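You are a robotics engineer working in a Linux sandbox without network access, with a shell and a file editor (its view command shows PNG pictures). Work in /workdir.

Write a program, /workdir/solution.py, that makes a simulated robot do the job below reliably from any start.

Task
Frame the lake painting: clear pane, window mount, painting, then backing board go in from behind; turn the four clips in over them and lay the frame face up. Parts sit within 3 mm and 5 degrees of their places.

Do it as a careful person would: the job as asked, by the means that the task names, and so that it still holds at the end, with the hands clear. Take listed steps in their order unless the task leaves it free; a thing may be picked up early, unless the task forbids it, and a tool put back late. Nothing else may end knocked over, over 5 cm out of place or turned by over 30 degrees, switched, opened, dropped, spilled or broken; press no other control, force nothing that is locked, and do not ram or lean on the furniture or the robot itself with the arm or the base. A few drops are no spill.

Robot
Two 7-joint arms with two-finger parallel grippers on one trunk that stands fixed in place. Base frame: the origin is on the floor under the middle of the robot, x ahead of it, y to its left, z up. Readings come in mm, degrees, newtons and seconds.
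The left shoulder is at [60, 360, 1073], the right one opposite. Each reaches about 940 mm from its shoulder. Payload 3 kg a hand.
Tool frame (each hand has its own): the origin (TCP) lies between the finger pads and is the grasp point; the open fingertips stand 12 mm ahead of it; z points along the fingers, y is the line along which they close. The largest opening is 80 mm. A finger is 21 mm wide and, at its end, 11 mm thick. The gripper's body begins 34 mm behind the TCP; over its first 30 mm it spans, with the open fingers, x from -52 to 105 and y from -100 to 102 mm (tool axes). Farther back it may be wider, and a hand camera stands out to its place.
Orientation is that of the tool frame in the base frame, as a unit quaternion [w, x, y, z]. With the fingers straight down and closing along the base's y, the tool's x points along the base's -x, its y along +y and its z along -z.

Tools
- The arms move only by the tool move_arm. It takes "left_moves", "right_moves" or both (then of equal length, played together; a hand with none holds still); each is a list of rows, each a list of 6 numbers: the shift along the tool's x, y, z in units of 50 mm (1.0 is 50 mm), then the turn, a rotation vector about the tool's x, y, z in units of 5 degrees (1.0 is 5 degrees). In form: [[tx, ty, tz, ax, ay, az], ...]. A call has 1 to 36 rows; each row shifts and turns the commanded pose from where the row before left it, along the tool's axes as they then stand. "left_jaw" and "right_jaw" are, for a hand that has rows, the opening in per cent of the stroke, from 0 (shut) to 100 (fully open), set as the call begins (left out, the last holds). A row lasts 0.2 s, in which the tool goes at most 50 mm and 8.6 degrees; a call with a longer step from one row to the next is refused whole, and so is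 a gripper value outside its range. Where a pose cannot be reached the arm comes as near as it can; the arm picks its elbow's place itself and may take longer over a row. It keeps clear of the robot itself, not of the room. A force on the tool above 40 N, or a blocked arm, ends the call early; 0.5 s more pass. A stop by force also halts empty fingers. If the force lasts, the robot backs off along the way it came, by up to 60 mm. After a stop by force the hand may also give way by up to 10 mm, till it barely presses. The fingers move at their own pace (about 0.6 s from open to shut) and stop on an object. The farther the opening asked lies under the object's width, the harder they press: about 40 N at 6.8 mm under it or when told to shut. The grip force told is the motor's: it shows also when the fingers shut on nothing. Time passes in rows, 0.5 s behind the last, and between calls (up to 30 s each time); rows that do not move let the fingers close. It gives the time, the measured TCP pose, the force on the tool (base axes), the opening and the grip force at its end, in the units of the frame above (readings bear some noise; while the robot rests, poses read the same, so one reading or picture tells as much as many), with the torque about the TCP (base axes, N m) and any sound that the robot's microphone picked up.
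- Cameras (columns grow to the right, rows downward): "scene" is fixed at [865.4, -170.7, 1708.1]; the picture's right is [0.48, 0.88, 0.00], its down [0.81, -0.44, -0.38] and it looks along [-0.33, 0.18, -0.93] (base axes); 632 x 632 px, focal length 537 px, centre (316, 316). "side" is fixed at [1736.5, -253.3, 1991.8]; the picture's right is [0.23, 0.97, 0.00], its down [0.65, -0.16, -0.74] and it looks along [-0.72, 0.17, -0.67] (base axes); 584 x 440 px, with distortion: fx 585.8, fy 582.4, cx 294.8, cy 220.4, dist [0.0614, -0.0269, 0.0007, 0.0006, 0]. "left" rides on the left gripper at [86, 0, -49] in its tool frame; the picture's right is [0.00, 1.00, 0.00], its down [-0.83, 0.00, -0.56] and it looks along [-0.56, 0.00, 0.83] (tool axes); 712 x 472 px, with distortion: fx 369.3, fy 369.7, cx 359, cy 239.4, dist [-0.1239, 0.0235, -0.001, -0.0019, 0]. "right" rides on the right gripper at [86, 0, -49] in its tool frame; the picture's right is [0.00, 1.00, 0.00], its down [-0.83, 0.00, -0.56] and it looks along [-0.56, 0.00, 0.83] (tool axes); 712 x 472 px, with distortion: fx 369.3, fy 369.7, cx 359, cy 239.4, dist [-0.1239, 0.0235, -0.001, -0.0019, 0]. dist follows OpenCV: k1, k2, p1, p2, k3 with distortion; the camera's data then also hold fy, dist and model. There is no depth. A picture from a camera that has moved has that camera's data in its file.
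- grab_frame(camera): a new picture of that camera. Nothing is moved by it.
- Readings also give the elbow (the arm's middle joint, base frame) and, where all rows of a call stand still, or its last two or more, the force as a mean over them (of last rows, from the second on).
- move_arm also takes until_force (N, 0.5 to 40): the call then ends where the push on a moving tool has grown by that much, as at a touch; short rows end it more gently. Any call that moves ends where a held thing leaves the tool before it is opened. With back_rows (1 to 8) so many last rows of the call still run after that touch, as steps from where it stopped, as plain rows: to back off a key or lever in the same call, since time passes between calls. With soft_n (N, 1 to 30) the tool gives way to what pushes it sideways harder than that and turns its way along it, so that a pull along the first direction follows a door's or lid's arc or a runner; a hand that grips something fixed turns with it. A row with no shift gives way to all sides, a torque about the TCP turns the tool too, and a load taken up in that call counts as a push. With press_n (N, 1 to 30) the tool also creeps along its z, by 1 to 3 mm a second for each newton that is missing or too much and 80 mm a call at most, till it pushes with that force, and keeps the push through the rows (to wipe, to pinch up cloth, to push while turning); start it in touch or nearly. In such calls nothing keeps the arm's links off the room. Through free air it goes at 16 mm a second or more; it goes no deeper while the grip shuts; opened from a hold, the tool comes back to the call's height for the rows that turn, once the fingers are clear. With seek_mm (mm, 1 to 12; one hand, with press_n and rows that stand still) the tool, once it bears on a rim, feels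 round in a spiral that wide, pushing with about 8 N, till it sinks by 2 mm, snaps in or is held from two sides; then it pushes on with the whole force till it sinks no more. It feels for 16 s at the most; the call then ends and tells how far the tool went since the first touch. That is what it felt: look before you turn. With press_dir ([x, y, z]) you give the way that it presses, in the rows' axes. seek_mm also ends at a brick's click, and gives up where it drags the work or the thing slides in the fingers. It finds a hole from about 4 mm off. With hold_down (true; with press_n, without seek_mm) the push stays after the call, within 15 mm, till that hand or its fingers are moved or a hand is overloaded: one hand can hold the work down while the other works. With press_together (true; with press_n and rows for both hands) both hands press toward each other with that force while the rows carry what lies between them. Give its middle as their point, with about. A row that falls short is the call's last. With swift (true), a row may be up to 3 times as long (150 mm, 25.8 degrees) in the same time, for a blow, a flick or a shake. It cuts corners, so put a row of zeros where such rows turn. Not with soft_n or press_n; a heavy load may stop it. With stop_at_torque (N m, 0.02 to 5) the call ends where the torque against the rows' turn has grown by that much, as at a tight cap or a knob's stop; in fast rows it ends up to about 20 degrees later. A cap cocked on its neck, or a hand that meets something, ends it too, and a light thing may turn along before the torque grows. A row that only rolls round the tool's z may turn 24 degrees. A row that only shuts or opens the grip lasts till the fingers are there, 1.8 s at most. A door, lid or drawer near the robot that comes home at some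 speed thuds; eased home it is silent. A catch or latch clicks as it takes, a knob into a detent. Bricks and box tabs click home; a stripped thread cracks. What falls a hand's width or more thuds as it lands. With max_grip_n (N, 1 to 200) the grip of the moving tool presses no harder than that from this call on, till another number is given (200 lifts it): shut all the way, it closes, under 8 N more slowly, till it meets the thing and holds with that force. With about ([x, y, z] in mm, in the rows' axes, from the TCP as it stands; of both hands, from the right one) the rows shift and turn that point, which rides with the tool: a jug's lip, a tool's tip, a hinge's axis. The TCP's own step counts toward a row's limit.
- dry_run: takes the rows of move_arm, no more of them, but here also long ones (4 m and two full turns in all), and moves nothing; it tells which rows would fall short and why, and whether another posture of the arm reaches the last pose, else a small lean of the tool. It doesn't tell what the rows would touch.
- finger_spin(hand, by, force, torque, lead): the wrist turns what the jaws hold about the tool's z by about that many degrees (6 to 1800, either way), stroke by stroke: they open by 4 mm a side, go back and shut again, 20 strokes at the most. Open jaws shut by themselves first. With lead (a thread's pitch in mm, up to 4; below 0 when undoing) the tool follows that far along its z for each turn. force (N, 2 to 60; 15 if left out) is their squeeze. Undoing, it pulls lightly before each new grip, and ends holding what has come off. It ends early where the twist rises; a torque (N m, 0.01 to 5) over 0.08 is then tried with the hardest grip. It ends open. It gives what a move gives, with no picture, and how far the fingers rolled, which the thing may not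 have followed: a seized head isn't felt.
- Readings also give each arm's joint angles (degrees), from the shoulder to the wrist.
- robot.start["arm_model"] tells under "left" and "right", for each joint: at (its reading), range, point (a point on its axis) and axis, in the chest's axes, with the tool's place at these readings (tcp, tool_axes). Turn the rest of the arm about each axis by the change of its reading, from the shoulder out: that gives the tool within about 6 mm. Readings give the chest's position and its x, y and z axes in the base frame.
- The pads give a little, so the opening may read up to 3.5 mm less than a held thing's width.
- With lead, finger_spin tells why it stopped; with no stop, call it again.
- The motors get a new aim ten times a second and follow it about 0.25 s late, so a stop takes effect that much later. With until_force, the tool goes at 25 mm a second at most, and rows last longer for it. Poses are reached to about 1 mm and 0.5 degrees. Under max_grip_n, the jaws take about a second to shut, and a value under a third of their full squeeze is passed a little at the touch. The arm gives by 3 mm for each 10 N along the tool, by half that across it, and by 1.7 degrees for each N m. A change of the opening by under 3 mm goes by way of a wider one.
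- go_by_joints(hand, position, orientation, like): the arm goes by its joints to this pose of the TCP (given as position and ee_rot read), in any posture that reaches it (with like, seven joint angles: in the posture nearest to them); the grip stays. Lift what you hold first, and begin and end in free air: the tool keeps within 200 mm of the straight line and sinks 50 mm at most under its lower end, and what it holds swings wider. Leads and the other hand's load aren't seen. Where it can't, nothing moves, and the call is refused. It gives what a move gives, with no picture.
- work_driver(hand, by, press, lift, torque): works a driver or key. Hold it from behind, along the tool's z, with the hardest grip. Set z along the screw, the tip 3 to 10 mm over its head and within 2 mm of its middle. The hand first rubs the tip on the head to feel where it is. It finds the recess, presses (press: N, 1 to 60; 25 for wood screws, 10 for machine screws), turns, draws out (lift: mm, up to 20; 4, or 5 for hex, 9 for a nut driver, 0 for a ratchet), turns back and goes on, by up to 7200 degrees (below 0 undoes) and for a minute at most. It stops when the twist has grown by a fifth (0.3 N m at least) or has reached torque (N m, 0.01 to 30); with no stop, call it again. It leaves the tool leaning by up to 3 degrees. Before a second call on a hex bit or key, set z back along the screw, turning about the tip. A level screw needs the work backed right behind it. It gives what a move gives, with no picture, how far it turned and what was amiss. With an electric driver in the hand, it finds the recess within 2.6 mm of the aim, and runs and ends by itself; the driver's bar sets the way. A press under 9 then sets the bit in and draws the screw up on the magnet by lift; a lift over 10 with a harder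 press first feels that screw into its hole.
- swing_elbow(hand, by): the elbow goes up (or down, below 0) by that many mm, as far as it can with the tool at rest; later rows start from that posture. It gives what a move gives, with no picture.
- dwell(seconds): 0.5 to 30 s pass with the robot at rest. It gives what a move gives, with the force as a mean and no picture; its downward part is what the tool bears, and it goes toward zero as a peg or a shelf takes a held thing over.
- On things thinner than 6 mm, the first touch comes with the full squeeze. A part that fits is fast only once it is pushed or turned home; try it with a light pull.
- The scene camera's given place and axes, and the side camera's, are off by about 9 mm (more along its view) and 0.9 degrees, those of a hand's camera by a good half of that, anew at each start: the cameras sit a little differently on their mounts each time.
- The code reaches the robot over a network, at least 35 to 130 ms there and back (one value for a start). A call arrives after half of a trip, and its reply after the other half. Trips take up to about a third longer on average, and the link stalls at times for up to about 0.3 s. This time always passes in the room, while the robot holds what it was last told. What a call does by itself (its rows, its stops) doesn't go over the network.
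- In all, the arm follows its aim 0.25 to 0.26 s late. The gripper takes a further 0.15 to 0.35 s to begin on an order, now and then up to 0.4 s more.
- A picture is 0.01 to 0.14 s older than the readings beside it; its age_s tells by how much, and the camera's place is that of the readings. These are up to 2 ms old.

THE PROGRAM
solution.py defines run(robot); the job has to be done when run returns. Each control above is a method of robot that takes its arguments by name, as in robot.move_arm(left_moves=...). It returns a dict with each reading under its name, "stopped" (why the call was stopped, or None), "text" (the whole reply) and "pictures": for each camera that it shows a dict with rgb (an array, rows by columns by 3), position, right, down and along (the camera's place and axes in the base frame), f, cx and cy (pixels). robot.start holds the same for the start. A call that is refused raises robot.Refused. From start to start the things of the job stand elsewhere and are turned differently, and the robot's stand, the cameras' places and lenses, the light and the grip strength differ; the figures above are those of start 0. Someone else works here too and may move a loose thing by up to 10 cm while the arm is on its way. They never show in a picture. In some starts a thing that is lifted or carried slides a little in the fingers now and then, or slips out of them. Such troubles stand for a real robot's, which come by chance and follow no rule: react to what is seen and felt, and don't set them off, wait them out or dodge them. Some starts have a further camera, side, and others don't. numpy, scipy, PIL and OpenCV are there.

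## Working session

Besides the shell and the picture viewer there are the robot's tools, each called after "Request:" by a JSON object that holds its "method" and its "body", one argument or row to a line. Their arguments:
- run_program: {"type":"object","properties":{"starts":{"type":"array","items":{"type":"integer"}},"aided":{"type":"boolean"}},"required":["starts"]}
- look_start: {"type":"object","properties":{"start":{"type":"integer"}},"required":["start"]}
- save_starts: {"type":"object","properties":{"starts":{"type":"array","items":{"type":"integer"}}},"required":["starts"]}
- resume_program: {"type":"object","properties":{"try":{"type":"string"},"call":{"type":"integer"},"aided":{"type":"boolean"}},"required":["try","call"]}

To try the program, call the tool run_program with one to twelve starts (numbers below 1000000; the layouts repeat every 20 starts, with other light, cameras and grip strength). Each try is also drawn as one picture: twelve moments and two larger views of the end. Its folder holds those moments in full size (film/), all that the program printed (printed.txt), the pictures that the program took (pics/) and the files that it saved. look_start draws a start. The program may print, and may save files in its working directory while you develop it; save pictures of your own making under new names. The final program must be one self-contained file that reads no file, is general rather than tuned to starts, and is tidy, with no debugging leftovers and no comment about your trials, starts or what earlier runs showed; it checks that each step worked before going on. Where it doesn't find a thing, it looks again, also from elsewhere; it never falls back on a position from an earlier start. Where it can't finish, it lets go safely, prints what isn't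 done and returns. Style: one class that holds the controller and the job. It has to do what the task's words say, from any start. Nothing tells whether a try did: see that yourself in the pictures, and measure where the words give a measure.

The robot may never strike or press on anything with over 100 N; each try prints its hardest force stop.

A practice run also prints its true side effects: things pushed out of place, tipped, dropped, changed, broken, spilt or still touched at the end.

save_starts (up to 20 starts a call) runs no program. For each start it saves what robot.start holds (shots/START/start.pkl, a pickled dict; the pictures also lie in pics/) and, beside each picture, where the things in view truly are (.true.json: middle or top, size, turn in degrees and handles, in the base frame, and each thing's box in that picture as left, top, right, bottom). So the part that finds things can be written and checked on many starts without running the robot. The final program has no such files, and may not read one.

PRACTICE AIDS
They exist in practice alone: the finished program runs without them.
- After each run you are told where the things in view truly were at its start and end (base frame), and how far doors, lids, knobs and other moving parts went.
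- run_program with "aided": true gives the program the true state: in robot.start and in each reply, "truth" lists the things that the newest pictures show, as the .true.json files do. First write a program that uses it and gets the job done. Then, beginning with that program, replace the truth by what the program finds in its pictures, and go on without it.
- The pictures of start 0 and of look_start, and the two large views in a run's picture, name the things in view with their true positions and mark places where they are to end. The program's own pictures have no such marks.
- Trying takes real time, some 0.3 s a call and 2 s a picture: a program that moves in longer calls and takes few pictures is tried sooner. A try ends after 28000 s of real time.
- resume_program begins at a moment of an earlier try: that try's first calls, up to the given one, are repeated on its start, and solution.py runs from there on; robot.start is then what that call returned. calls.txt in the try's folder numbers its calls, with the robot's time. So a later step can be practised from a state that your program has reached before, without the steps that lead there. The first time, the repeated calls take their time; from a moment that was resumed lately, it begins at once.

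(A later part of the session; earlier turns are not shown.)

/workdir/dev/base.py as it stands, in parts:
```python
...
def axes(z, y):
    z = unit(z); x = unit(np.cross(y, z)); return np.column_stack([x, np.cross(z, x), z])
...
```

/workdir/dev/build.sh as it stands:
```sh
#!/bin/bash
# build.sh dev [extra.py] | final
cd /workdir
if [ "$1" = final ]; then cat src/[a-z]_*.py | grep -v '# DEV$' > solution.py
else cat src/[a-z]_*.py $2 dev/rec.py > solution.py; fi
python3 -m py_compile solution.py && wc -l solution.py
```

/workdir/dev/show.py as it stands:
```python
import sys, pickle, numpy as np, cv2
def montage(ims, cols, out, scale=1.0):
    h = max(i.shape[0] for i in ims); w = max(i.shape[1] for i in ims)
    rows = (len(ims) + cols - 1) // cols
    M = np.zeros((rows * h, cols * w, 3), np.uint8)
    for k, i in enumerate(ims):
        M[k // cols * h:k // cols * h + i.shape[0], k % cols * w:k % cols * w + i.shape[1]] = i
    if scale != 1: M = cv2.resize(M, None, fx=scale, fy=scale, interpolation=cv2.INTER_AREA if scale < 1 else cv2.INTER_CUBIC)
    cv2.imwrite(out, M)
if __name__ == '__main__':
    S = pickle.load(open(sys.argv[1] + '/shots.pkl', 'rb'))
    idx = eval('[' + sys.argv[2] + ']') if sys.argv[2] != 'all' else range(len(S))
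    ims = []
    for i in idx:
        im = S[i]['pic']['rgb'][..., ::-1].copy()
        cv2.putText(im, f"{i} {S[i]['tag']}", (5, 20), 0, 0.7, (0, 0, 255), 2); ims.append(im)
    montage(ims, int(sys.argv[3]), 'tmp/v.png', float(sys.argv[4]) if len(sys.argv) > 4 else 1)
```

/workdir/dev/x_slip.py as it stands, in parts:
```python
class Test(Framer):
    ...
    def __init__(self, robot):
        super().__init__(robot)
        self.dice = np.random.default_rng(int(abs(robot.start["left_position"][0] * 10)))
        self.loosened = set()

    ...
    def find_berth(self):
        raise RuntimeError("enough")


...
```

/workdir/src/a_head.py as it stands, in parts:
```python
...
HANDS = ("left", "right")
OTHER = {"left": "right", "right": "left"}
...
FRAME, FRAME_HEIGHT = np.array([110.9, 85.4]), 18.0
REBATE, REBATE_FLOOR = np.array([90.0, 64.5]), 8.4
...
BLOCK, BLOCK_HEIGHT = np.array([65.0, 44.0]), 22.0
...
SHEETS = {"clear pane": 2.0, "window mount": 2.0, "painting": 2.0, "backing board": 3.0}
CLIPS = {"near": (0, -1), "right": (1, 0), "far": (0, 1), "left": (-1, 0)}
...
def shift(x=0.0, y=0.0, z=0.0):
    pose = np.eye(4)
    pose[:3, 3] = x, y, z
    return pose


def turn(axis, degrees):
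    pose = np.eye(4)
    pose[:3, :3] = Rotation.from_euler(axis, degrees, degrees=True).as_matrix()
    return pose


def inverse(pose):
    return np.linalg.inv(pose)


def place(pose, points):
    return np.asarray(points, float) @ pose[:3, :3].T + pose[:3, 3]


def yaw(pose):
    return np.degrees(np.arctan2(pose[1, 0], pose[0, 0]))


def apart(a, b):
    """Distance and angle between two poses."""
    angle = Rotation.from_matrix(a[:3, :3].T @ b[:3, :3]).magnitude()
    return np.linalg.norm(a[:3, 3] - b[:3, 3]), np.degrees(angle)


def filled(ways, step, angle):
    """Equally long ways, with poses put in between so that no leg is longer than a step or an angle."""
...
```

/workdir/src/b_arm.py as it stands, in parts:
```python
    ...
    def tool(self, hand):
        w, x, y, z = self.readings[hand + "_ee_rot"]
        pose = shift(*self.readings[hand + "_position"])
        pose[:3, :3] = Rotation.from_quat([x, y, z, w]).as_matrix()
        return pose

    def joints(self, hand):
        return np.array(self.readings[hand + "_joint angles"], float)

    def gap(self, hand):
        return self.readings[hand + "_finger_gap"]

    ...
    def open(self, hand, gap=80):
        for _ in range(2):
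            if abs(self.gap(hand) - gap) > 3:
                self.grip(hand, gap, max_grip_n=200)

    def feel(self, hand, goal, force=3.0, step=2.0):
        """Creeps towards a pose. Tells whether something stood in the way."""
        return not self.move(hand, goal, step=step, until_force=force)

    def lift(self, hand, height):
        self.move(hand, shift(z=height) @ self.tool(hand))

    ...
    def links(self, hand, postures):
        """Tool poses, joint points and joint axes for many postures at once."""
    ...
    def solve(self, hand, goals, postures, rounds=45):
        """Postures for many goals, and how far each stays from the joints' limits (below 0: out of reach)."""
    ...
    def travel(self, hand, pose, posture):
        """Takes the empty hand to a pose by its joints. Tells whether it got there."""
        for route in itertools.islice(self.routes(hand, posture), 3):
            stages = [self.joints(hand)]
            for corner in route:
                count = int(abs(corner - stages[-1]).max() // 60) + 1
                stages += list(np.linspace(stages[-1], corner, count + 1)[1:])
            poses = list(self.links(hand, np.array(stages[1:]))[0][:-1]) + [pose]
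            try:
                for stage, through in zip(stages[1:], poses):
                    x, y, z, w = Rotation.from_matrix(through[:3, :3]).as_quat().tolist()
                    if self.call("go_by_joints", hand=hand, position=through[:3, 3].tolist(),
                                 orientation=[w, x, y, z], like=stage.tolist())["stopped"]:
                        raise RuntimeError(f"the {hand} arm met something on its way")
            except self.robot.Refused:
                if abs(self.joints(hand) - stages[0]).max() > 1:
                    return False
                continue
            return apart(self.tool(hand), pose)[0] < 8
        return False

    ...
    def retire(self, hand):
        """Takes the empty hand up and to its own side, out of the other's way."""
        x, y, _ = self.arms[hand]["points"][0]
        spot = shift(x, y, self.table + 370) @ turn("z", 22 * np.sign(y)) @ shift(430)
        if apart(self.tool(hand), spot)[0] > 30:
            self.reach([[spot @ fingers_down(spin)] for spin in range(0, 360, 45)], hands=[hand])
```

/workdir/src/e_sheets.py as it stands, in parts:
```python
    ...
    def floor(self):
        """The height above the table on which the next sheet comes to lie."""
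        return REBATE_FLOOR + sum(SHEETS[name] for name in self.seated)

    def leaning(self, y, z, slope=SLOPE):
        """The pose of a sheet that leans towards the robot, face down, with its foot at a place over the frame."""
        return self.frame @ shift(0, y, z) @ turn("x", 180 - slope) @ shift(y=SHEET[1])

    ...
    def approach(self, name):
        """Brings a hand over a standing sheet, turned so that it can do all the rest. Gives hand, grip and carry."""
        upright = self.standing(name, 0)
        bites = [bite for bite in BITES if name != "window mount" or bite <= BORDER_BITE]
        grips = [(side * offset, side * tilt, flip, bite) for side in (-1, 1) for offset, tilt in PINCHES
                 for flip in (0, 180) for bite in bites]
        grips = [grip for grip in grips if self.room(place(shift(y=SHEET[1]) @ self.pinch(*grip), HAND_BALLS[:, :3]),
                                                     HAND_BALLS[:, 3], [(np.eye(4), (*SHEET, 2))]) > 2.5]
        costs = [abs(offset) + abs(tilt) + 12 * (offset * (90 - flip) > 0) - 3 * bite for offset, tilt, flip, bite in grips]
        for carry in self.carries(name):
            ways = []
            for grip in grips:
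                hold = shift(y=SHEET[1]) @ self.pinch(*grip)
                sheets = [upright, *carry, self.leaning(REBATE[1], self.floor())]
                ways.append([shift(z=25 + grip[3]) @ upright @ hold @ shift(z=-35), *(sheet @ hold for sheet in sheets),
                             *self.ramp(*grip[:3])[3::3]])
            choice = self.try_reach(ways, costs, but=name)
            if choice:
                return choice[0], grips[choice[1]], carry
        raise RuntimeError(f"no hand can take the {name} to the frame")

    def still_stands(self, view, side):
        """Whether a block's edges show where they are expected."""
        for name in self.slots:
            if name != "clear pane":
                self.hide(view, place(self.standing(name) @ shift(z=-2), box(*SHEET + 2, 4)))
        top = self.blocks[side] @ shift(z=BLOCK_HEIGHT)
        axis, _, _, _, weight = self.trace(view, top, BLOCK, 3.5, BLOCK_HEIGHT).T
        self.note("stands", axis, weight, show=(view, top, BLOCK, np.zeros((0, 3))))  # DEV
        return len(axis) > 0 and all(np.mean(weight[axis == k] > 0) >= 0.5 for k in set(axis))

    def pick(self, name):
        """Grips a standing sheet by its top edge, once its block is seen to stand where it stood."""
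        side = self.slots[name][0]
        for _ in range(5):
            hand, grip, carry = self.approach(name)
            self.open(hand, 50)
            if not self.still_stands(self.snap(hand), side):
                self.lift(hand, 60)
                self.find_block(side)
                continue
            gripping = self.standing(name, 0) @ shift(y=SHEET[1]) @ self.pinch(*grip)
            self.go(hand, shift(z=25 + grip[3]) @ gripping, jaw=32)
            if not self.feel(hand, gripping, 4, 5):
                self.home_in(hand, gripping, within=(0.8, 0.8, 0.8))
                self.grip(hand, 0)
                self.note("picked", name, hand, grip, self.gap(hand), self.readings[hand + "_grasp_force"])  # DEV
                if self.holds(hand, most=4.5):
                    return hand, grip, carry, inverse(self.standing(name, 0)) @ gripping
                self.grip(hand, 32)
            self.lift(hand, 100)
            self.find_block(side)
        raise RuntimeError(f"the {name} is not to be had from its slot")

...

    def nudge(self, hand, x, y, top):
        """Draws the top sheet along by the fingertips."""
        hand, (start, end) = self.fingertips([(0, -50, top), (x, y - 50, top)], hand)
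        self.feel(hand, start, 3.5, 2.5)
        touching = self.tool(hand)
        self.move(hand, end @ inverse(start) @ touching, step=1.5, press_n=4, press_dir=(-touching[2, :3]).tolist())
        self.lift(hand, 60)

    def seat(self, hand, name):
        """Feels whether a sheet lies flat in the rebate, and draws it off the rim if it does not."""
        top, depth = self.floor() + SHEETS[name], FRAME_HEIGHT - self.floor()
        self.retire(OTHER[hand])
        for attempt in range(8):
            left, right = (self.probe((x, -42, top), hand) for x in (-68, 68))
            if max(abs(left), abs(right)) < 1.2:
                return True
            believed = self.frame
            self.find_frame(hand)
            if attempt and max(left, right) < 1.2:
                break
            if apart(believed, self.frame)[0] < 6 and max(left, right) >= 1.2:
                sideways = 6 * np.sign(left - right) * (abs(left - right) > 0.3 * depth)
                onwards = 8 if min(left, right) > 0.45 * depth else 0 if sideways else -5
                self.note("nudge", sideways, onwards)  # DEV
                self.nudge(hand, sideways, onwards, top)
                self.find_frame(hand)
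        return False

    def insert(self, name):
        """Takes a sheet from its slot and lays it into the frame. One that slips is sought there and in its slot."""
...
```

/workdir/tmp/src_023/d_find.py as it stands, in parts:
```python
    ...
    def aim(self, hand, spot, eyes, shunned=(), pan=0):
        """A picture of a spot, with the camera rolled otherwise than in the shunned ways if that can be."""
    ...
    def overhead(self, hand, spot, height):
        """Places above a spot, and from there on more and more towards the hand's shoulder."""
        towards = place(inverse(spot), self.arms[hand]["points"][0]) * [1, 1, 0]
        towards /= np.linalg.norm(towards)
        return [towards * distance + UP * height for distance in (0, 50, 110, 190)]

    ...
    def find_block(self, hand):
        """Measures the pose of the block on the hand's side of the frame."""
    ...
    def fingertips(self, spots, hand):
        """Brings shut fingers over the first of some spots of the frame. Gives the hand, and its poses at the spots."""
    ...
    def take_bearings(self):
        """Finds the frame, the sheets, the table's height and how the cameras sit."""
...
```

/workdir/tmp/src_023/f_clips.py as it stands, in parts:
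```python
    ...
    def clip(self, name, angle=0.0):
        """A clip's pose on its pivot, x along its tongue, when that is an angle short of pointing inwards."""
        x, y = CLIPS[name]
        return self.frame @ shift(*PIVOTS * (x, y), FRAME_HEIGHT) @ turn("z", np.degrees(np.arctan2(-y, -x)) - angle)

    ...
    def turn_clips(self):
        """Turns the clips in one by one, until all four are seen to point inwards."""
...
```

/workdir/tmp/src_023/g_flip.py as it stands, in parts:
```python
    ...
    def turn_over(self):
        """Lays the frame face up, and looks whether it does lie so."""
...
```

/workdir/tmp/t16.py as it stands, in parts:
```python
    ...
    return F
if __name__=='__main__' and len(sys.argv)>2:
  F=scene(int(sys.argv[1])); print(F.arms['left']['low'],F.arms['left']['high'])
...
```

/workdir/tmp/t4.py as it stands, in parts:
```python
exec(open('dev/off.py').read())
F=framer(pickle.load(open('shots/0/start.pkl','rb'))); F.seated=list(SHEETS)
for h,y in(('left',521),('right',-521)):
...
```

```bash
cd /workdir && cat > tmp/t24.py <<'E'
exec(open('dev/off.py').read())
L=pickle.load(open('tmp/layouts.pkl','rb')); L[4]['edge']=[0,-170,yaw(L[4]['frame'])+2]
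for n in sorted(L):
    l=L[n]; f=l['frame']; out='%2d frame %s %4.0f'%(n,f[:2,3].round(),yaw(f))
    E=f@shift(y=l['edge'][1])@turn('z',l['edge'][2]-yaw(f)); E=E@shift(inverse(E)[0,3])
    out+=' | edge yaw %.0f dist %.0f'%(yaw(E),-inverse(E)[1,3]); 
    for p in (f,l['blocks']['left'],l['blocks']['right']):
        q=inverse(E)@p; out+=' | %5.0f %4.0f %4.0f°'%(q[0,3],q[1,3],yaw(q))
    print(out)
E
python3 tmp/t24.py
```

```text
 0 frame [673.  25.]  -45 | edge yaw -44 dist 352 |   463  136   -1° |   217  145    2° |   691  123    1°
 1 frame [780.   2.]  -92 | edge yaw -90 dist 587 |    -1  193   -2° |  -255  167   -4° |   241  150   36°
 2 frame [553. -68.]  -44 | edge yaw -45 dist 213 |   438  132    1° |   177  209    1° |   661  165  -33°
 3 frame [578. -64.]  -39 | edge yaw -45 dist 207 |   455  155    6° |   229  169    5° |   698  158    3°
 4 frame [712.  41.]  -47 | edge yaw -45 dist 361 |   476  170   -2° |   214  185    2° |   713  128  -11°
 5 frame [583.  28.]  -49 | edge yaw -44 dist 256 |   398  171   -5° |   109  104  -35° |   641  104   -2°
 6 frame [568. -27.]  -41 | edge yaw -45 dist 256 |   422  125    4° |   194  193  -33° |   703  131   22°
 7 frame [566.  32.]  -36 | edge yaw -44 dist 260 |   381  159    9° |   124  189  -10° |   646  100   11°
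 8 frame [534. -56.]  -47 | edge yaw -44 dist 205 |   420  129   -3° |   146  151   -8° |   680  154   31°
 9 frame [610. -67.]  -48 | edge yaw -45 dist 256 |   480  126   -3° |   253  146   31° |   791   94    4°
10 frame [682.  -8.]  -47 | edge yaw -45 dist 305 |   492  168   -2° |   259  211   -7° |   775   71    2°
11 frame [515. -45.]  -38 | edge yaw -45 dist 216 |   395  117    7° |   151  192   -3° |   668  119  -14°
12 frame [695. -31.]  -46 | edge yaw -44 dist 303 |   520  159   -2° |   287  187  -36° |   757  152   -6°
13 frame [ 565. -118.]  -46 | edge yaw -45 dist 206 |   484  109   -1° |   240  107   15° |   710  139   33°
14 frame [589.  44.]  -40 | edge yaw -45 dist 310 |   383  140    5° |   142  183  -16° |   638  101  -14°
15 frame [591. -27.]  -52 | edge yaw -44 dist 256 |   441  139   -7° |   186  184   -1° |   687  157  -30°
16 frame [518.  58.]  -88 | edge yaw -90 dist 407 |   -60  111    2° |  -300  134   21° |   211  176  -20°
17 frame [630.  41.]  -50 | edge yaw -44 dist 306 |   423  163   -6° |   160  141   17° |   656  159    9°
18 frame [ 604. -106.]  -43 | edge yaw -45 dist 204 |   505  144    1° |   199  214    7° |   731  117  -10°
19 frame [632. -70.]  -57 | edge yaw -44 dist 259 |   501  133  -13° |   242   83  -17° |   739  114    9°
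```

```bash
cd /workdir && python3 - <<'E'
p='src/e_sheets.py'; s=open(p).read()
s=s.replace('''        """Brings a hand over a standing sheet, turned so that it can do all the rest. Gives hand, grip and carry."""
''','''        """Brings a hand over a standing sheet, turned so that it can do all the rest. Gives hand, grip and carry.

        Where no hand can, it gives None.
        """
''')
s=s.replace('''                return choice[0], grips[choice[1]], carry
        raise RuntimeError(f"no hand can take the {name} to the frame")
''','''                return choice[0], grips[choice[1]], carry
        return None

    def drag(self, hand, spot, by, force):
        """Presses the fingertips on a spot and draws what lies there along. Spot and way are in the frame's axes."""
        hand, (start, end) = self.fingertips([spot, np.add(spot, by)], hand)
        self.feel(hand, start, 3.5, 2.5)
        touching = self.tool(hand)
        self.move(hand, end @ inverse(start) @ touching, step=1.5, press_n=force, press_dir=(-touching[2, :3]).tolist())
        self.lift(hand, 60)

    def draw_block(self, hand):
        """Draws a block that is out of reach towards the hand's shoulder, but not close to the table's edge."""
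        self.find_edge(hand)
        spot = place(inverse(self.edge) @ self.blocks[hand], (0, 11 - BLOCK[1], BLOCK_HEIGHT))
        by = (place(inverse(self.edge), self.arms[hand]["points"][0]) - spot) * (1, 1, 0)
        by *= 30 / np.linalg.norm(by)
        by[1] = max(by[1], min(0, 25 - spot[1]))
        start, end = place(inverse(self.frame) @ self.edge, [spot, spot + by])
        self.note("draw block", spot, by)  # DEV
        self.drag(hand, start, end - start, 8)
''')
old=s[s.index('        for _ in range(5):\n            hand, grip, carry = self.approach(name)'):s.index('            self.open(hand, 50)\n            if not self.still')]
new='''        for _ in range(5):
            choice = self.approach(name)
            if choice is None:
                self.draw_block(side)
                self.find_block(side)
                continue
            hand, grip, carry = choice
'''
s=s.replace(old,new)
old=s[s.index('    def nudge'):s.index('    def seat')]
s=s.replace(old,'')
s=s.replace("self.nudge(hand, sideways, onwards, top)","self.drag(hand, (0, -50, top), (sideways, onwards, 0), 4)")
open(p,'w').write(s)
E
cat > dev/ksim.py <<'E'
"""Kinematic stand-in: runs the whole plan on made-up layouts, with perfect sight."""
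exec(open('dev/off.py').read())
VERBOSE=False
L=pickle.load(open('tmp/layouts.pkl','rb')); L[4]['edge']=[0,-170,yaw(L[4]['frame'])+2]
START=pickle.load(open('shots/0/start.pkl','rb'))
class Sim(Framer):
    def __init__(s,edge,frame,blocks):
        super().__init__(types.SimpleNamespace(start=START,Refused=KeyError)); s.true=dict(edge=edge,frame=frame,blocks=blocks); s.log=[]; s.flipped=False; s.angles={n:90. for n in CLIPS}; s.readings['stopped']=None
    def note(s,*a,show=None):
        if a[0] in('picked','flip','draw block'): s.log.append(' '.join(str(x) for x in (a[2:4] if a[0]=='picked' else a[:3])).replace(', ',','))
    def put(s,hand,q):
        s.readings[hand+'_joint angles']=q; T=s.links(hand,q[None])[0][0]; x,y,z,w=Rotation.from_matrix(T[:3,:3]).as_quat()
        s.readings[hand+'_position']=T[:3,3]; s.readings[hand+'_ee_rot']=[w,x,y,z]
    def call(s,control,**k):
        if control=='go_by_joints': s.put(k['hand'],np.array(k['like']))
        return {'stopped':None}
    def in_reach(s,hand,way): return True
    def move(s,hand,*way,jaw=None,**k):
        q=s.joints(hand)[None]
        if jaw is not None: s.readings[hand+'_finger_gap']=jaw
        for p in filled([[s.tool(hand),*way]],40,20)[0][1:]: q,_=s.solve(hand,p[None],q,10)
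        s.put(hand,q[0]); return True
    def home_in(s,*a,**k): pass
    def grip(s,hand,gap,**k): s.readings[hand+'_finger_gap']=gap or (18 if s.clips_turned else 2)
    def snap(s,c): return {}
    def survey(s):
        for h in HANDS: s.retire(h)
        s.frame=s.true['frame']
    def sight_frame(s,v,g,reach=0): return s.frame,None
    def adjust(s,h,v,k): return 0
    refit=adjust
    def sight_block(s,v,g,r): return min(s.true['blocks'].values(),key=lambda b:apart(b,g)[0]),True
    def likeness(s,v,hand,side): return np.eye(4)[{('left',-1):0,('right',-1):1,('left',1):2,('right',1):3}[hand,side]]
    def probe(s,spot,hand): super().probe(spot,hand); return 0
    def still_stands(s,*a): return True
    def watch(s,hand,hold,name): return hold
    def lower_in(s,hand,hold,name): s.move(hand,s.leaning(REBATE[1],s.floor())@hold); return True
    def drag(s,hand,spot,by,force):
        super().drag(hand,spot,by,force); side='left' if spot[0]<0 else 'right'; s.true['blocks'][side]=shift(*s.frame[:3,:3]@by)@s.true['blocks'][side]
    def find_edge(s,hand):
        spot=s.frame@shift(y=-80); s.aim(hand,spot,[np.add(e,(0,50,0)) for e in s.overhead(hand,spot,380)]); s.edge=s.true['edge']
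    def clip_angle(s,v,name): return s.angles[name]
    def lead_clip(s,poses):
        h=super().lead_clip(poses)
        if h and len(poses)==5: s.angles[min(CLIPS,key=lambda n:apart(s.clip(n),poses[-1])[0])]=0
        if len(poses)==2: s.log.append('pull')
        return h
    def fit(s,v,p,*a,**k): return p,[],1
    def lay_down(s,*a): s.flipped=True; return super().lay_down(*a)
    def shows_painting(s,v): return s.flipped
def layout(seed):
    r=np.random.default_rng(seed)
    while True:
        l=L[r.integers(20)]; f=l['frame']; E=f@shift(y=l['edge'][1])@turn('z',l['edge'][2]-yaw(f)); E=E@shift(inverse(E)[0,3]); E[2,3]=760
        x=(inverse(E)@f)[0,3]+r.uniform(-45,45); y=r.uniform(108,195)
        F=E@shift(x,y)@turn('z',r.uniform(-13,13))
        B={h:E@shift(x+sg*r.uniform(222,312),r.uniform(70,215))@turn('z',r.uniform(-37,37)) for h,sg in(('left',-1),('right',1))}
        if any(np.min([np.linalg.norm(place(inverse(F),place(b,(u,v,0)))[:2].clip(-FRAME,FRAME)-place(inverse(F),place(b,(u,v,0)))[:2]) for u in(-89,0,89) for v in(-30,30)])<12 for b in B.values()): continue
        if max(min(np.linalg.norm(place(b,(0,22,0))[:2]-(60,sy)) for sy in(-360,360)) for b in [F,*B.values()])>870: continue
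        if seed%4==3:
            M=np.diag([1.,-1,1,1]); N=np.diag([-1.,1,1,1]); E,F=M@E@N,M@F@N; B={OTHER[h]:M@b@N for h,b in B.items()}
        return E,F,B
if __name__=='__main__':
    for seed in eval(sys.argv[1]):
        E,F,B=layout(seed); S=Sim(E,F,B); t=time.time(); why_=''
        try:
            S.take_bearings()
            for n in SHEETS: S.insert(n)
            S.find_berth(); S.turn_clips(); S.turn_over()
        except RuntimeError as e:
            import traceback; why_='FAIL '+str(e)+' @'+'>'.join(f.name for f in traceback.extract_tb(e.__traceback__)[1:])
        print(seed,F[:2,3].round(),round(yaw(E)),'|'.join(S.log),why_,'%.0fs'%(time.time()-t),flush=True)
E
export OMP_NUM_THREADS=1 OPENBLAS_NUM_THREADS=1; timeout 500 python3 dev/ksim.py 'range(4)'
```

```text
0 [580.  18.] -44 left (34,0,180,25.0)|right (-34,13,0,17.0)|left (34,0,180,25.0)|right (-34,0,0,25.0)|pull|flip left (-20,180,22,-180,140)  39s
1 [635. -99.] -45 left (-34,0,0,25.0)|right (34,0,180,17.0)|left (-34,0,0,25.0)|draw block [760.16 122.65  22.  ] [-18.5  -23.62   0.  ]|right (34,0,180,25.0)|pull|flip right (-20,0,22,-169,140)  47s
2 [586.  76.] -90 left (34,0,180,25.0)|right (-34,0,0,17.0)|left (34,0,180,25.0)|right (-34,0,0,25.0)|pull|flip right (20,0,22,180,140)  42s
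3 [585. -81.] -90 left (34,0,180,25.0)|right (-34,0,0,17.0)|left (34,0,180,25.0)|right (-34,0,0,25.0)|pull|flip left (-20,180,22,-180,140)  40s
```

```bash
cd /workdir; export OMP_NUM_THREADS=1 OPENBLAS_NUM_THREADS=1; (nohup python3 dev/ksim.py 'range(4,54)' > tmp/k1.txt 2>&1 &) ; (nohup python3 dev/ksim.py 'range(54,104)' > tmp/k2.txt 2>&1 &); sleep 3
cat > tmp/x.py <<'E'


class Test(Framer):
    refused = False
    def approach(self, name):
        if name == "backing board" and not self.refused:
            self.refused = True
            self.note("TEST block", self.blocks["right"][:2, 3], yaw(self.blocks["right"]))
            return None
        if name == "backing board":
            self.note("TEST block", self.blocks["right"][:2, 3], yaw(self.blocks["right"]))
        return super().approach(name)


def run(robot):
    Test(robot).run()
E
dev/build.sh dev tmp/x.py
```

```text
1468 solution.py
```

Request:
{"method": "run_program", "body": {
  "starts": [121,124,130,132,129,126]
}}

```text
start 121: the program ran to its end; ended at 751 s after 419 calls; force stops 0; side effects: none; picture: runs/030_start121/film.png
truly, at the start (base frame, mm): 
truly, at the end (base frame, mm): picture frame middle [734.0, 7.0, 779.0], turned 90.0 degrees; clear pane middle [735.0, 6.0, 778.0], turned 90.0 degrees; window mount middle [735.0, 6.0, 776.0], turned 90.0 degrees; lake painting middle [735.0, 7.0, 774.0], turned 90.0 degrees; backing board middle [735.0, 7.0, 771.0], turned 90.0 degrees
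truly, parts that move: back frame clip turns from 0 (shut) to 90 (open) degrees: 0 at the start, 0 to 90 on the way, 89.4 at the end; left frame clip turns from 0 (shut) to 90 (open) degrees: 0 at the start, 0 to 89.9 on the way, 89.9 at the end; front frame clip turns from 0 (shut) to 90 (open) degrees: 0 at the start, 0 to 90 on the way, 90 at the end; right frame clip turns from 0 (shut) to 90 (open) degrees: 0 at the start, 0 to 90 on the way, 90 at the end; kitchen scale tare button slides from 0 (shut) to 2 (open) mm: -0 at the start, -0 to -0 on the way, -0 at the end
The painting is framed.

start 124: the program ran to its end; ended at 718 s after 411 calls; force stops 0; side effects: none; picture: runs/030_start124/film.png
truly, at the start (base frame, mm): picture frame middle [711.0, 41.0, 769.0], turned -47.0 degrees; clear pane middle [523.0, 222.0, 829.0], turned -43.0 degrees; window mount middle [835.0, -167.0, 829.0], turned -56.0 degrees; lake painting middle [553.0, 255.0, 829.0], turned -43.0 degrees; backing board middle [871.0, -142.0, 829.0], turned -56.0 degrees; slotted block middle [536.0, 236.0, 771.0], turned -43.0 degrees; kitchen scale tare button middle [650.0, 289.0, 779.0], slid to -0.0 (shut 0.0, open 2.0); kitchen scale middle [672.0, 389.0, 769.0], turned -45.0 degrees; sponge middle [728.0, 271.0, 776.0]; left frame clip middle [639.0, 111.0, 782.0], turned to 0.0 degrees (shut 0.0, open 90.0); slotted block middle [850.0, -156.0, 771.0], turned -56.0 degrees; back frame clip middle [659.0, -14.0, 782.0], turned to 0.0 degrees (shut 0.0, open 90.0); right frame clip middle [783.0, -30.0, 782.0], turned to 0.0 degrees (shut 0.0, open 90.0); front frame clip middle [763.0, 95.0, 782.0], turned to 0.0 degrees (shut 0.0, open 90.0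); eraser middle [810.0, 202.0, 766.0], turned -20.0 degrees; water mister middle [799.0, 573.0, 872.0], turned -105.0 degrees
truly, at the end (base frame, mm): picture frame middle [672.0, 5.0, 779.0], turned 136.0 degrees; clear pane middle [673.0, 5.0, 778.0], turned 136.0 degrees; window mount middle [672.0, 5.0, 776.0], turned 136.0 degrees; lake painting middle [672.0, 6.0, 774.0], turned 136.0 degrees; backing board middle [672.0, 6.0, 771.0], turned 136.0 degrees; kitchen scale middle [672.0, 389.0, 769.0], turned -45.0 degrees; water mister middle [799.0, 573.0, 872.0], turned -105.0 degrees
truly, parts that move: kitchen scale tare button slides from 0 (shut) to 2 (open) mm: -0 at the start, -0 to -0 on the way, -0 at the end; left frame clip turns from 0 (shut) to 90 (open) degrees: 0 at the start, 0 to 89.9 on the way, 89.8 at the end; back frame clip turns from 0 (shut) to 90 (open) degrees: 0 at the start, 0 to 89.7 on the way, 88.9 at the end; right frame clip turns from 0 (shut) to 90 (open) degrees: 0 at the start, 0 to 90 on the way, 90 at the end; front frame clip turns from 0 (shut) to 90 (open) degrees: 0 at the start, 0 to 90 on the way, 89.8 at the end; water mister trigger turns from 0 (shut) to 20 (open) degrees: -0 at the start, -0 to -0 on the way, -0 at the end
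The painting is framed.

start 130: the program ran to its end; ended at 729 s after 406 calls; force stops 0; side effects: none; picture: runs/030_start130/film.png
truly, at the start (base frame, mm): picture frame middle [682.0, -8.0, 769.0], turned -47.0 degrees; clear pane middle [532.0, 174.0, 829.0], turned -52.0 degrees; window mount middle [803.0, -289.0, 829.0], turned -43.0 degrees; lake painting middle [566.0, 201.0, 829.0], turned -52.0 degrees; backing board middle [833.0, -257.0, 829.0], turned -43.0 degrees; slotted block middle [546.0, 185.0, 771.0], turned -52.0 degrees; kitchen scale tare button middle [650.0, 219.0, 779.0], slid to -0.0 (shut 0.0, open 2.0); left frame clip middle [610.0, 62.0, 782.0], turned to 0.0 degrees (shut 0.0, open 90.0); sponge middle [728.0, 201.0, 776.0]; kitchen scale middle [672.0, 318.0, 769.0], turned -45.0 degrees; front frame clip middle [734.0, 47.0, 782.0], turned to 0.0 degrees (shut 0.0, open 90.0); back frame clip middle [630.0, -63.0, 782.0], turned to 0.0 degrees (shut 0.0, open 90.0); eraser middle [810.0, 131.0, 766.0], turned -20.0 degrees; water mister trigger middle [807.0, 532.0, 940.0], turned to -0.0 degrees (shut 0.0, open 20.0); right frame clip middle [754.0, -78.0, 782.0], turned to 0.0 degrees (shut 0.0, open 90.0)
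truly, at the end (base frame, mm): picture frame middle [648.0, -41.0, 779.0], turned 135.0 degrees; clear pane middle [648.0, -40.0, 778.0], turned 135.0 degrees; window mount middle [648.0, -40.0, 776.0], turned 135.0 degrees; lake painting middle [648.0, -40.0, 774.0], turned 135.0 degrees; backing board middle [648.0, -40.0, 771.0], turned 135.0 degrees; water mister middle [799.0, 502.0, 872.0], turned -105.0 degrees
truly, parts that move: kitchen scale tare button slides from 0 (shut) to 2 (open) mm: -0 at the start, -0 to -0 on the way, -0 at the end; left frame clip turns from 0 (shut) to 90 (open) degrees: 0 at the start, 0 to 90 on the way, 90 at the end; front frame clip turns from 0 (shut) to 90 (open) degrees: 0 at the start, 0 to 90 on the way, 90 at the end; back frame clip turns from 0 (shut) to 90 (open) degrees: 0 at the start, 0 to 89.7 on the way, 89.1 at the end; water mister trigger turns from 0 (shut) to 20 (open) degrees: -0 at the start, -0 to -0 on the way, -0 at the end; right frame clip turns from 0 (shut) to 90 (open) degrees: 0 at the start, 0 to 90 on the way, 90 at the end
The painting is framed.

start 132: the program ran to its end; ended at 747 s after 414 calls; force stops 0; side effects: none; picture: runs/030_start132/film.png
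truly, at the start (base frame, mm): 
truly, at the end (base frame, mm): picture frame middle [664.0, -59.0, 779.0], turned 137.0 degrees; clear pane middle [665.0, -59.0, 778.0], turned 137.0 degrees; window mount middle [665.0, -59.0, 776.0], turned 137.0 degrees; lake painting middle [665.0, -59.0, 774.0], turned 137.0 degrees; backing board middle [665.0, -59.0, 771.0], turned 137.0 degrees; water mister trigger middle [807.0, 532.0, 940.0], turned to -0.0 degrees (shut 0.0, open 20.0); water mister middle [799.0, 502.0, 872.0], turned -105.0 degrees
truly, parts that move: back frame clip turns from 0 (shut) to 90 (open) degrees: 0 at the start, 0 to 90 on the way, 88.3 at the end; left frame clip turns from 0 (shut) to 90 (open) degrees: 0 at the start, 0 to 89.9 on the way, 89.9 at the end; front frame clip turns from 0 (shut) to 90 (open) degrees: 0 at the start, 0 to 90 on the way, 89.8 at the end; right frame clip turns from 0 (shut) to 90 (open) degrees: 0 at the start, 0 to 90 on the way, 90 at the end; kitchen scale tare button slides from 0 (shut) to 2 (open) mm: -0 at the start, -0 to -0 on the way, -0 at the end; water mister trigger turns from 0 (shut) to 20 (open) degrees: -0 at the start, -0 to -0 on the way, -0 at the end
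The painting is framed.

start 129: the program ran to its end; ended at 708 s after 402 calls; force stops 0; side effects: none; picture: runs/030_start129/film.png
truly, at the start (base frame, mm): picture frame middle [610.0, -67.0, 769.0], turned -48.0 degrees; clear pane middle [459.0, 89.0, 829.0], turned -14.0 degrees; window mount middle [796.0, -322.0, 829.0], turned -41.0 degrees; lake painting middle [469.0, 132.0, 829.0], turned -14.0 degrees; backing board middle [825.0, -289.0, 829.0], turned -41.0 degrees; left frame clip middle [539.0, 4.0, 782.0], turned to 0.0 degrees (shut 0.0, open 90.0); slotted block middle [463.0, 107.0, 771.0], turned -14.0 degrees; kitchen scale tare button middle [614.0, 183.0, 779.0], slid to -0.0 (shut 0.0, open 2.0); front frame clip middle [662.0, -13.0, 782.0], turned to 0.0 degrees (shut 0.0, open 90.0); sponge middle [692.0, 165.0, 776.0]; kitchen scale middle [636.0, 283.0, 769.0], turned -45.0 degrees; back frame clip middle [557.0, -121.0, 782.0], turned to 0.0 degrees (shut 0.0, open 90.0); eraser middle [774.0, 96.0, 766.0], turned -20.0 degrees; right frame clip middle [680.0, -138.0, 782.0], turned to 0.0 degrees (shut 0.0, open 90.0); steel ruler middle [827.0, -35.0, 761.0], turned -43.0 degrees; pencil middle [874.0, -18.0, 763.0], turned -48.0 degrees
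truly, at the end (base frame, mm): picture frame middle [610.0, -69.0, 779.0], turned 136.0 degrees; clear pane middle [610.0, -68.0, 778.0], turned 136.0 degrees; window mount middle [610.0, -69.0, 776.0], turned 136.0 degrees; lake painting middle [610.0, -68.0, 774.0], turned 136.0 degrees; backing board middle [610.0, -68.0, 771.0], turned 136.0 degrees; water mister middle [763.0, 467.0, 872.0], turned -105.0 degrees
truly, parts that move: left frame clip turns from 0 (shut) to 90 (open) degrees: 0 at the start, 0 to 90 on the way, 90 at the end; kitchen scale tare button slides from 0 (shut) to 2 (open) mm: -0 at the start, -0 to -0 on the way, -0 at the end; front frame clip turns from 0 (shut) to 90 (open) degrees: 0 at the start, 0 to 90 on the way, 89.9 at the end; back frame clip turns from 0 (shut) to 90 (open) degrees: 0 at the start, 0 to 90 on the way, 89.6 at the end; right frame clip turns from 0 (shut) to 90 (open) degrees: 0 at the start, 0 to 90 on the way, 90 at the end; water mister trigger turns from 0 (shut) to 20 (open) degrees: -0 at the start, -0 to -0 on the way, -0 at the end
The painting is framed.

start 126: the program ran to its end; ended at 726 s after 408 calls; force stops 0; side effects: none; picture: runs/030_start126/film.png
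truly, at the start (base frame, mm): picture frame middle [568.0, -27.0, 769.0], turned -41.0 degrees; clear pane middle [436.0, 178.0, 829.0], turned -78.0 degrees; window mount middle [764.0, -238.0, 829.0], turned -23.0 degrees; lake painting middle [479.0, 187.0, 829.0], turned -78.0 degrees; backing board middle [781.0, -198.0, 829.0], turned -23.0 degrees; kitchen scale tare button middle [544.0, 254.0, 779.0], slid to -0.0 (shut 0.0, open 2.0); sponge middle [622.0, 236.0, 776.0]; kitchen scale middle [566.0, 354.0, 769.0], turned -45.0 degrees; slotted block middle [771.0, -221.0, 771.0], turned -23.0 degrees; right frame clip middle [647.0, -89.0, 782.0], turned to 0.0 degrees (shut 0.0, open 90.0); slotted block middle [454.0, 182.0, 771.0], turned -78.0 degrees; back frame clip middle [522.0, -86.0, 782.0], turned to 0.0 degrees (shut 0.0, open 90.0); eraser middle [704.0, 166.0, 766.0], turned -20.0 degrees; water mister trigger middle [701.0, 567.0, 940.0], turned to -0.0 degrees (shut 0.0, open 20.0); water mister middle [693.0, 537.0, 872.0], turned -105.0 degrees; front frame clip middle [614.0, 33.0, 782.0], turned to 0.0 degrees (shut 0.0, open 90.0)
truly, at the end (base frame, mm): picture frame middle [563.0, -28.0, 779.0], turned 136.0 degrees; clear pane middle [564.0, -27.0, 778.0], turned 136.0 degrees; window mount middle [564.0, -27.0, 776.0], turned 136.0 degrees; lake painting middle [564.0, -27.0, 774.0], turned 136.0 degrees; backing board middle [565.0, -27.0, 771.0], turned 136.0 degrees; water mister trigger middle [701.0, 567.0, 940.0], turned to -0.0 degrees (shut 0.0, open 20.0); water mister middle [693.0, 537.0, 872.0], turned -105.0 degrees; kitchen scale middle [566.0, 354.0, 769.0], turned -45.0 degrees; kitchen scale tare button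 middle [544.0, 254.0, 779.0], slid to -0.0 (shut 0.0, open 2.0)
truly, parts that move: kitchen scale tare button slides from 0 (shut) to 2 (open) mm: -0 at the start, -0 to -0 on the way, -0 at the end; right frame clip turns from 0 (shut) to 90 (open) degrees: 0 at the start, 0 to 90 on the way, 90 at the end; back frame clip turns from 0 (shut) to 90 (open) degrees: 0 at the start, 0 to 90 on the way, 88.8 at the end; water mister trigger turns from 0 (shut) to 20 (open) degrees: -0 at the start, -0 to -0 on the way, -0 at the end; front frame clip turns from 0 (shut) to 90 (open) degrees: 0 at the start, 0 to 90 on the way, 90 at the end; left frame clip turns from 0 (shut) to 90 (open) degrees: 0 at the start, 0 to 89.9 on the way, 89.8 at the end
The painting is framed.
```

```bash
cd /workdir; python3 dev/sumry.py 030 | sed 's/TEST block/B/g'; grep -h "draw block" runs/030_*/notes.txt; cat tmp/k1.txt tmp/k2.txt | wc -l; grep -h FAIL tmp/k1.txt tmp/k2.txt | cut -c1-330
```

```text
030_start121 |lt1317 1.5 f-0.3 |rt-1317 1.4 f0.1 |lt2617 1.2 f0.1 B [ 738.55 -240.53] -54.22 B [ 713.1  -245.93] -55.70 |rt-1325 2.2 f-0.3 flip r(20,180,22,180,140) landed 8.23 low 20.70
030_start124 |l25 1.8 f-0.1 |r17 1.6 f-1.4 |l25 1.5 f-0.3 B [ 850.02 -155.72] -55.91 B [ 825.45 -163.93] -56.98 |r25 2.6 f-1.8 flip l(-20,180,22,-180,140) landed -0.57 low 22.50
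030_start126 P0.9 |l25 1.5 f0.1 |r17 1.3 f-0.7 |l25 1.5 S(-0 -4 0° 0.83) f0.0 B [ 771.01 -220.44] -22.93 B [ 745.94 -226.3 ] -25.63 |r25 2.7 f-1.6 flip l(-20,180,22,-180,140) landed 2.13 low 22.20
030_start129 |l25 1.3 f-0.2 |r17 1.1 S(0 -2 2° 0.97) f-0.1 |l25 1.0 f-0.4 B [ 808.22 -308.43] -41.13 B [ 782.12 -310.83] -43.51 |r25 2.3 f-1.5 flip l(-20,180,22,-180,140) landed 2.83 low 22.40
030_start130 |l25 1.3 f-0.2 |r17 1.6 f-0.8 |l25 1.4 f-0.2 B [ 816.09 -275.04] -42.38 B [ 799.66 -270.72] -44.26 |r25 2.7 f-1.1 flip l(-20,180,22,-180,140) landed 0.23 low 22.40
030_start132 |l25 1.6 f-0.2 |r17 1.2 f-0.0 |l25 1.1 f-0.6 P-0.8 B [ 860.54 -201.89] -50.11 B [ 835.34 -208.13] -52.16 |r25 2.2 f-1.1 flip l(-20,180,22,-180,140) landed 0.83 low 22.30
[225 t=401] draw block [262.95 100.61  22.  ] [  4.55 -29.65   0.  ]
[220 t=388] draw block [231.94  96.83  22.  ] [-15.55 -25.66   0.  ]
[218 t=390] draw block [292.41  97.44  22.  ] [-17.7  -24.22   0.  ]
[211 t=367] draw block [311.93  57.87  22.  ] [-20.58 -21.82   0.  ]
[223 t=402] draw block [283.87  34.84  22.  ] [-19.68  -9.84   0.  ]
[220 t=406] draw block [234.46 119.52  22.  ] [-17.27 -24.53   0.  ]
22
57 [769.   4.] -90 right (34,-13,0,25.0)|right (34,-13,0,17.0)|left (-34,13,180,25.0)|right (34,-13,0,25.0)|pull|flip right (20,180,22,180,140) FAIL the right hand did not get where it was sent (None) @turn_over>flip>carry>go 89s
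```

```bash
cd /workdir && ls && wc -l src/* && grep -h FAIL tmp/k1.txt tmp/k2.txt; wc -l tmp/k1.txt tmp/k2.txt; ps aux | grep ksim | head
```

```text
__pycache__
dev
pics
runs
shots
solution.py
src
start0
tmp
  134 src/a_head.py
  291 src/b_arm.py
  177 src/c_see.py
  227 src/d_find.py
  281 src/e_sheets.py
   71 src/f_clips.py
  171 src/g_flip.py
   36 src/h_run.py
 1388 total
57 [769.   4.] -90 right (34,-13,0,25.0)|right (34,-13,0,17.0)|left (-34,13,180,25.0)|right (34,-13,0,25.0)|pull|flip right (20,180,22,180,140) FAIL the right hand did not get where it was sent (None) @turn_over>flip>carry>go 89s
  11 tmp/k1.txt
  11 tmp/k2.txt
  22 total
agent     7301  0.0  0.0   4320  2644 ?        S    15:30   0:00 grep ksim
```

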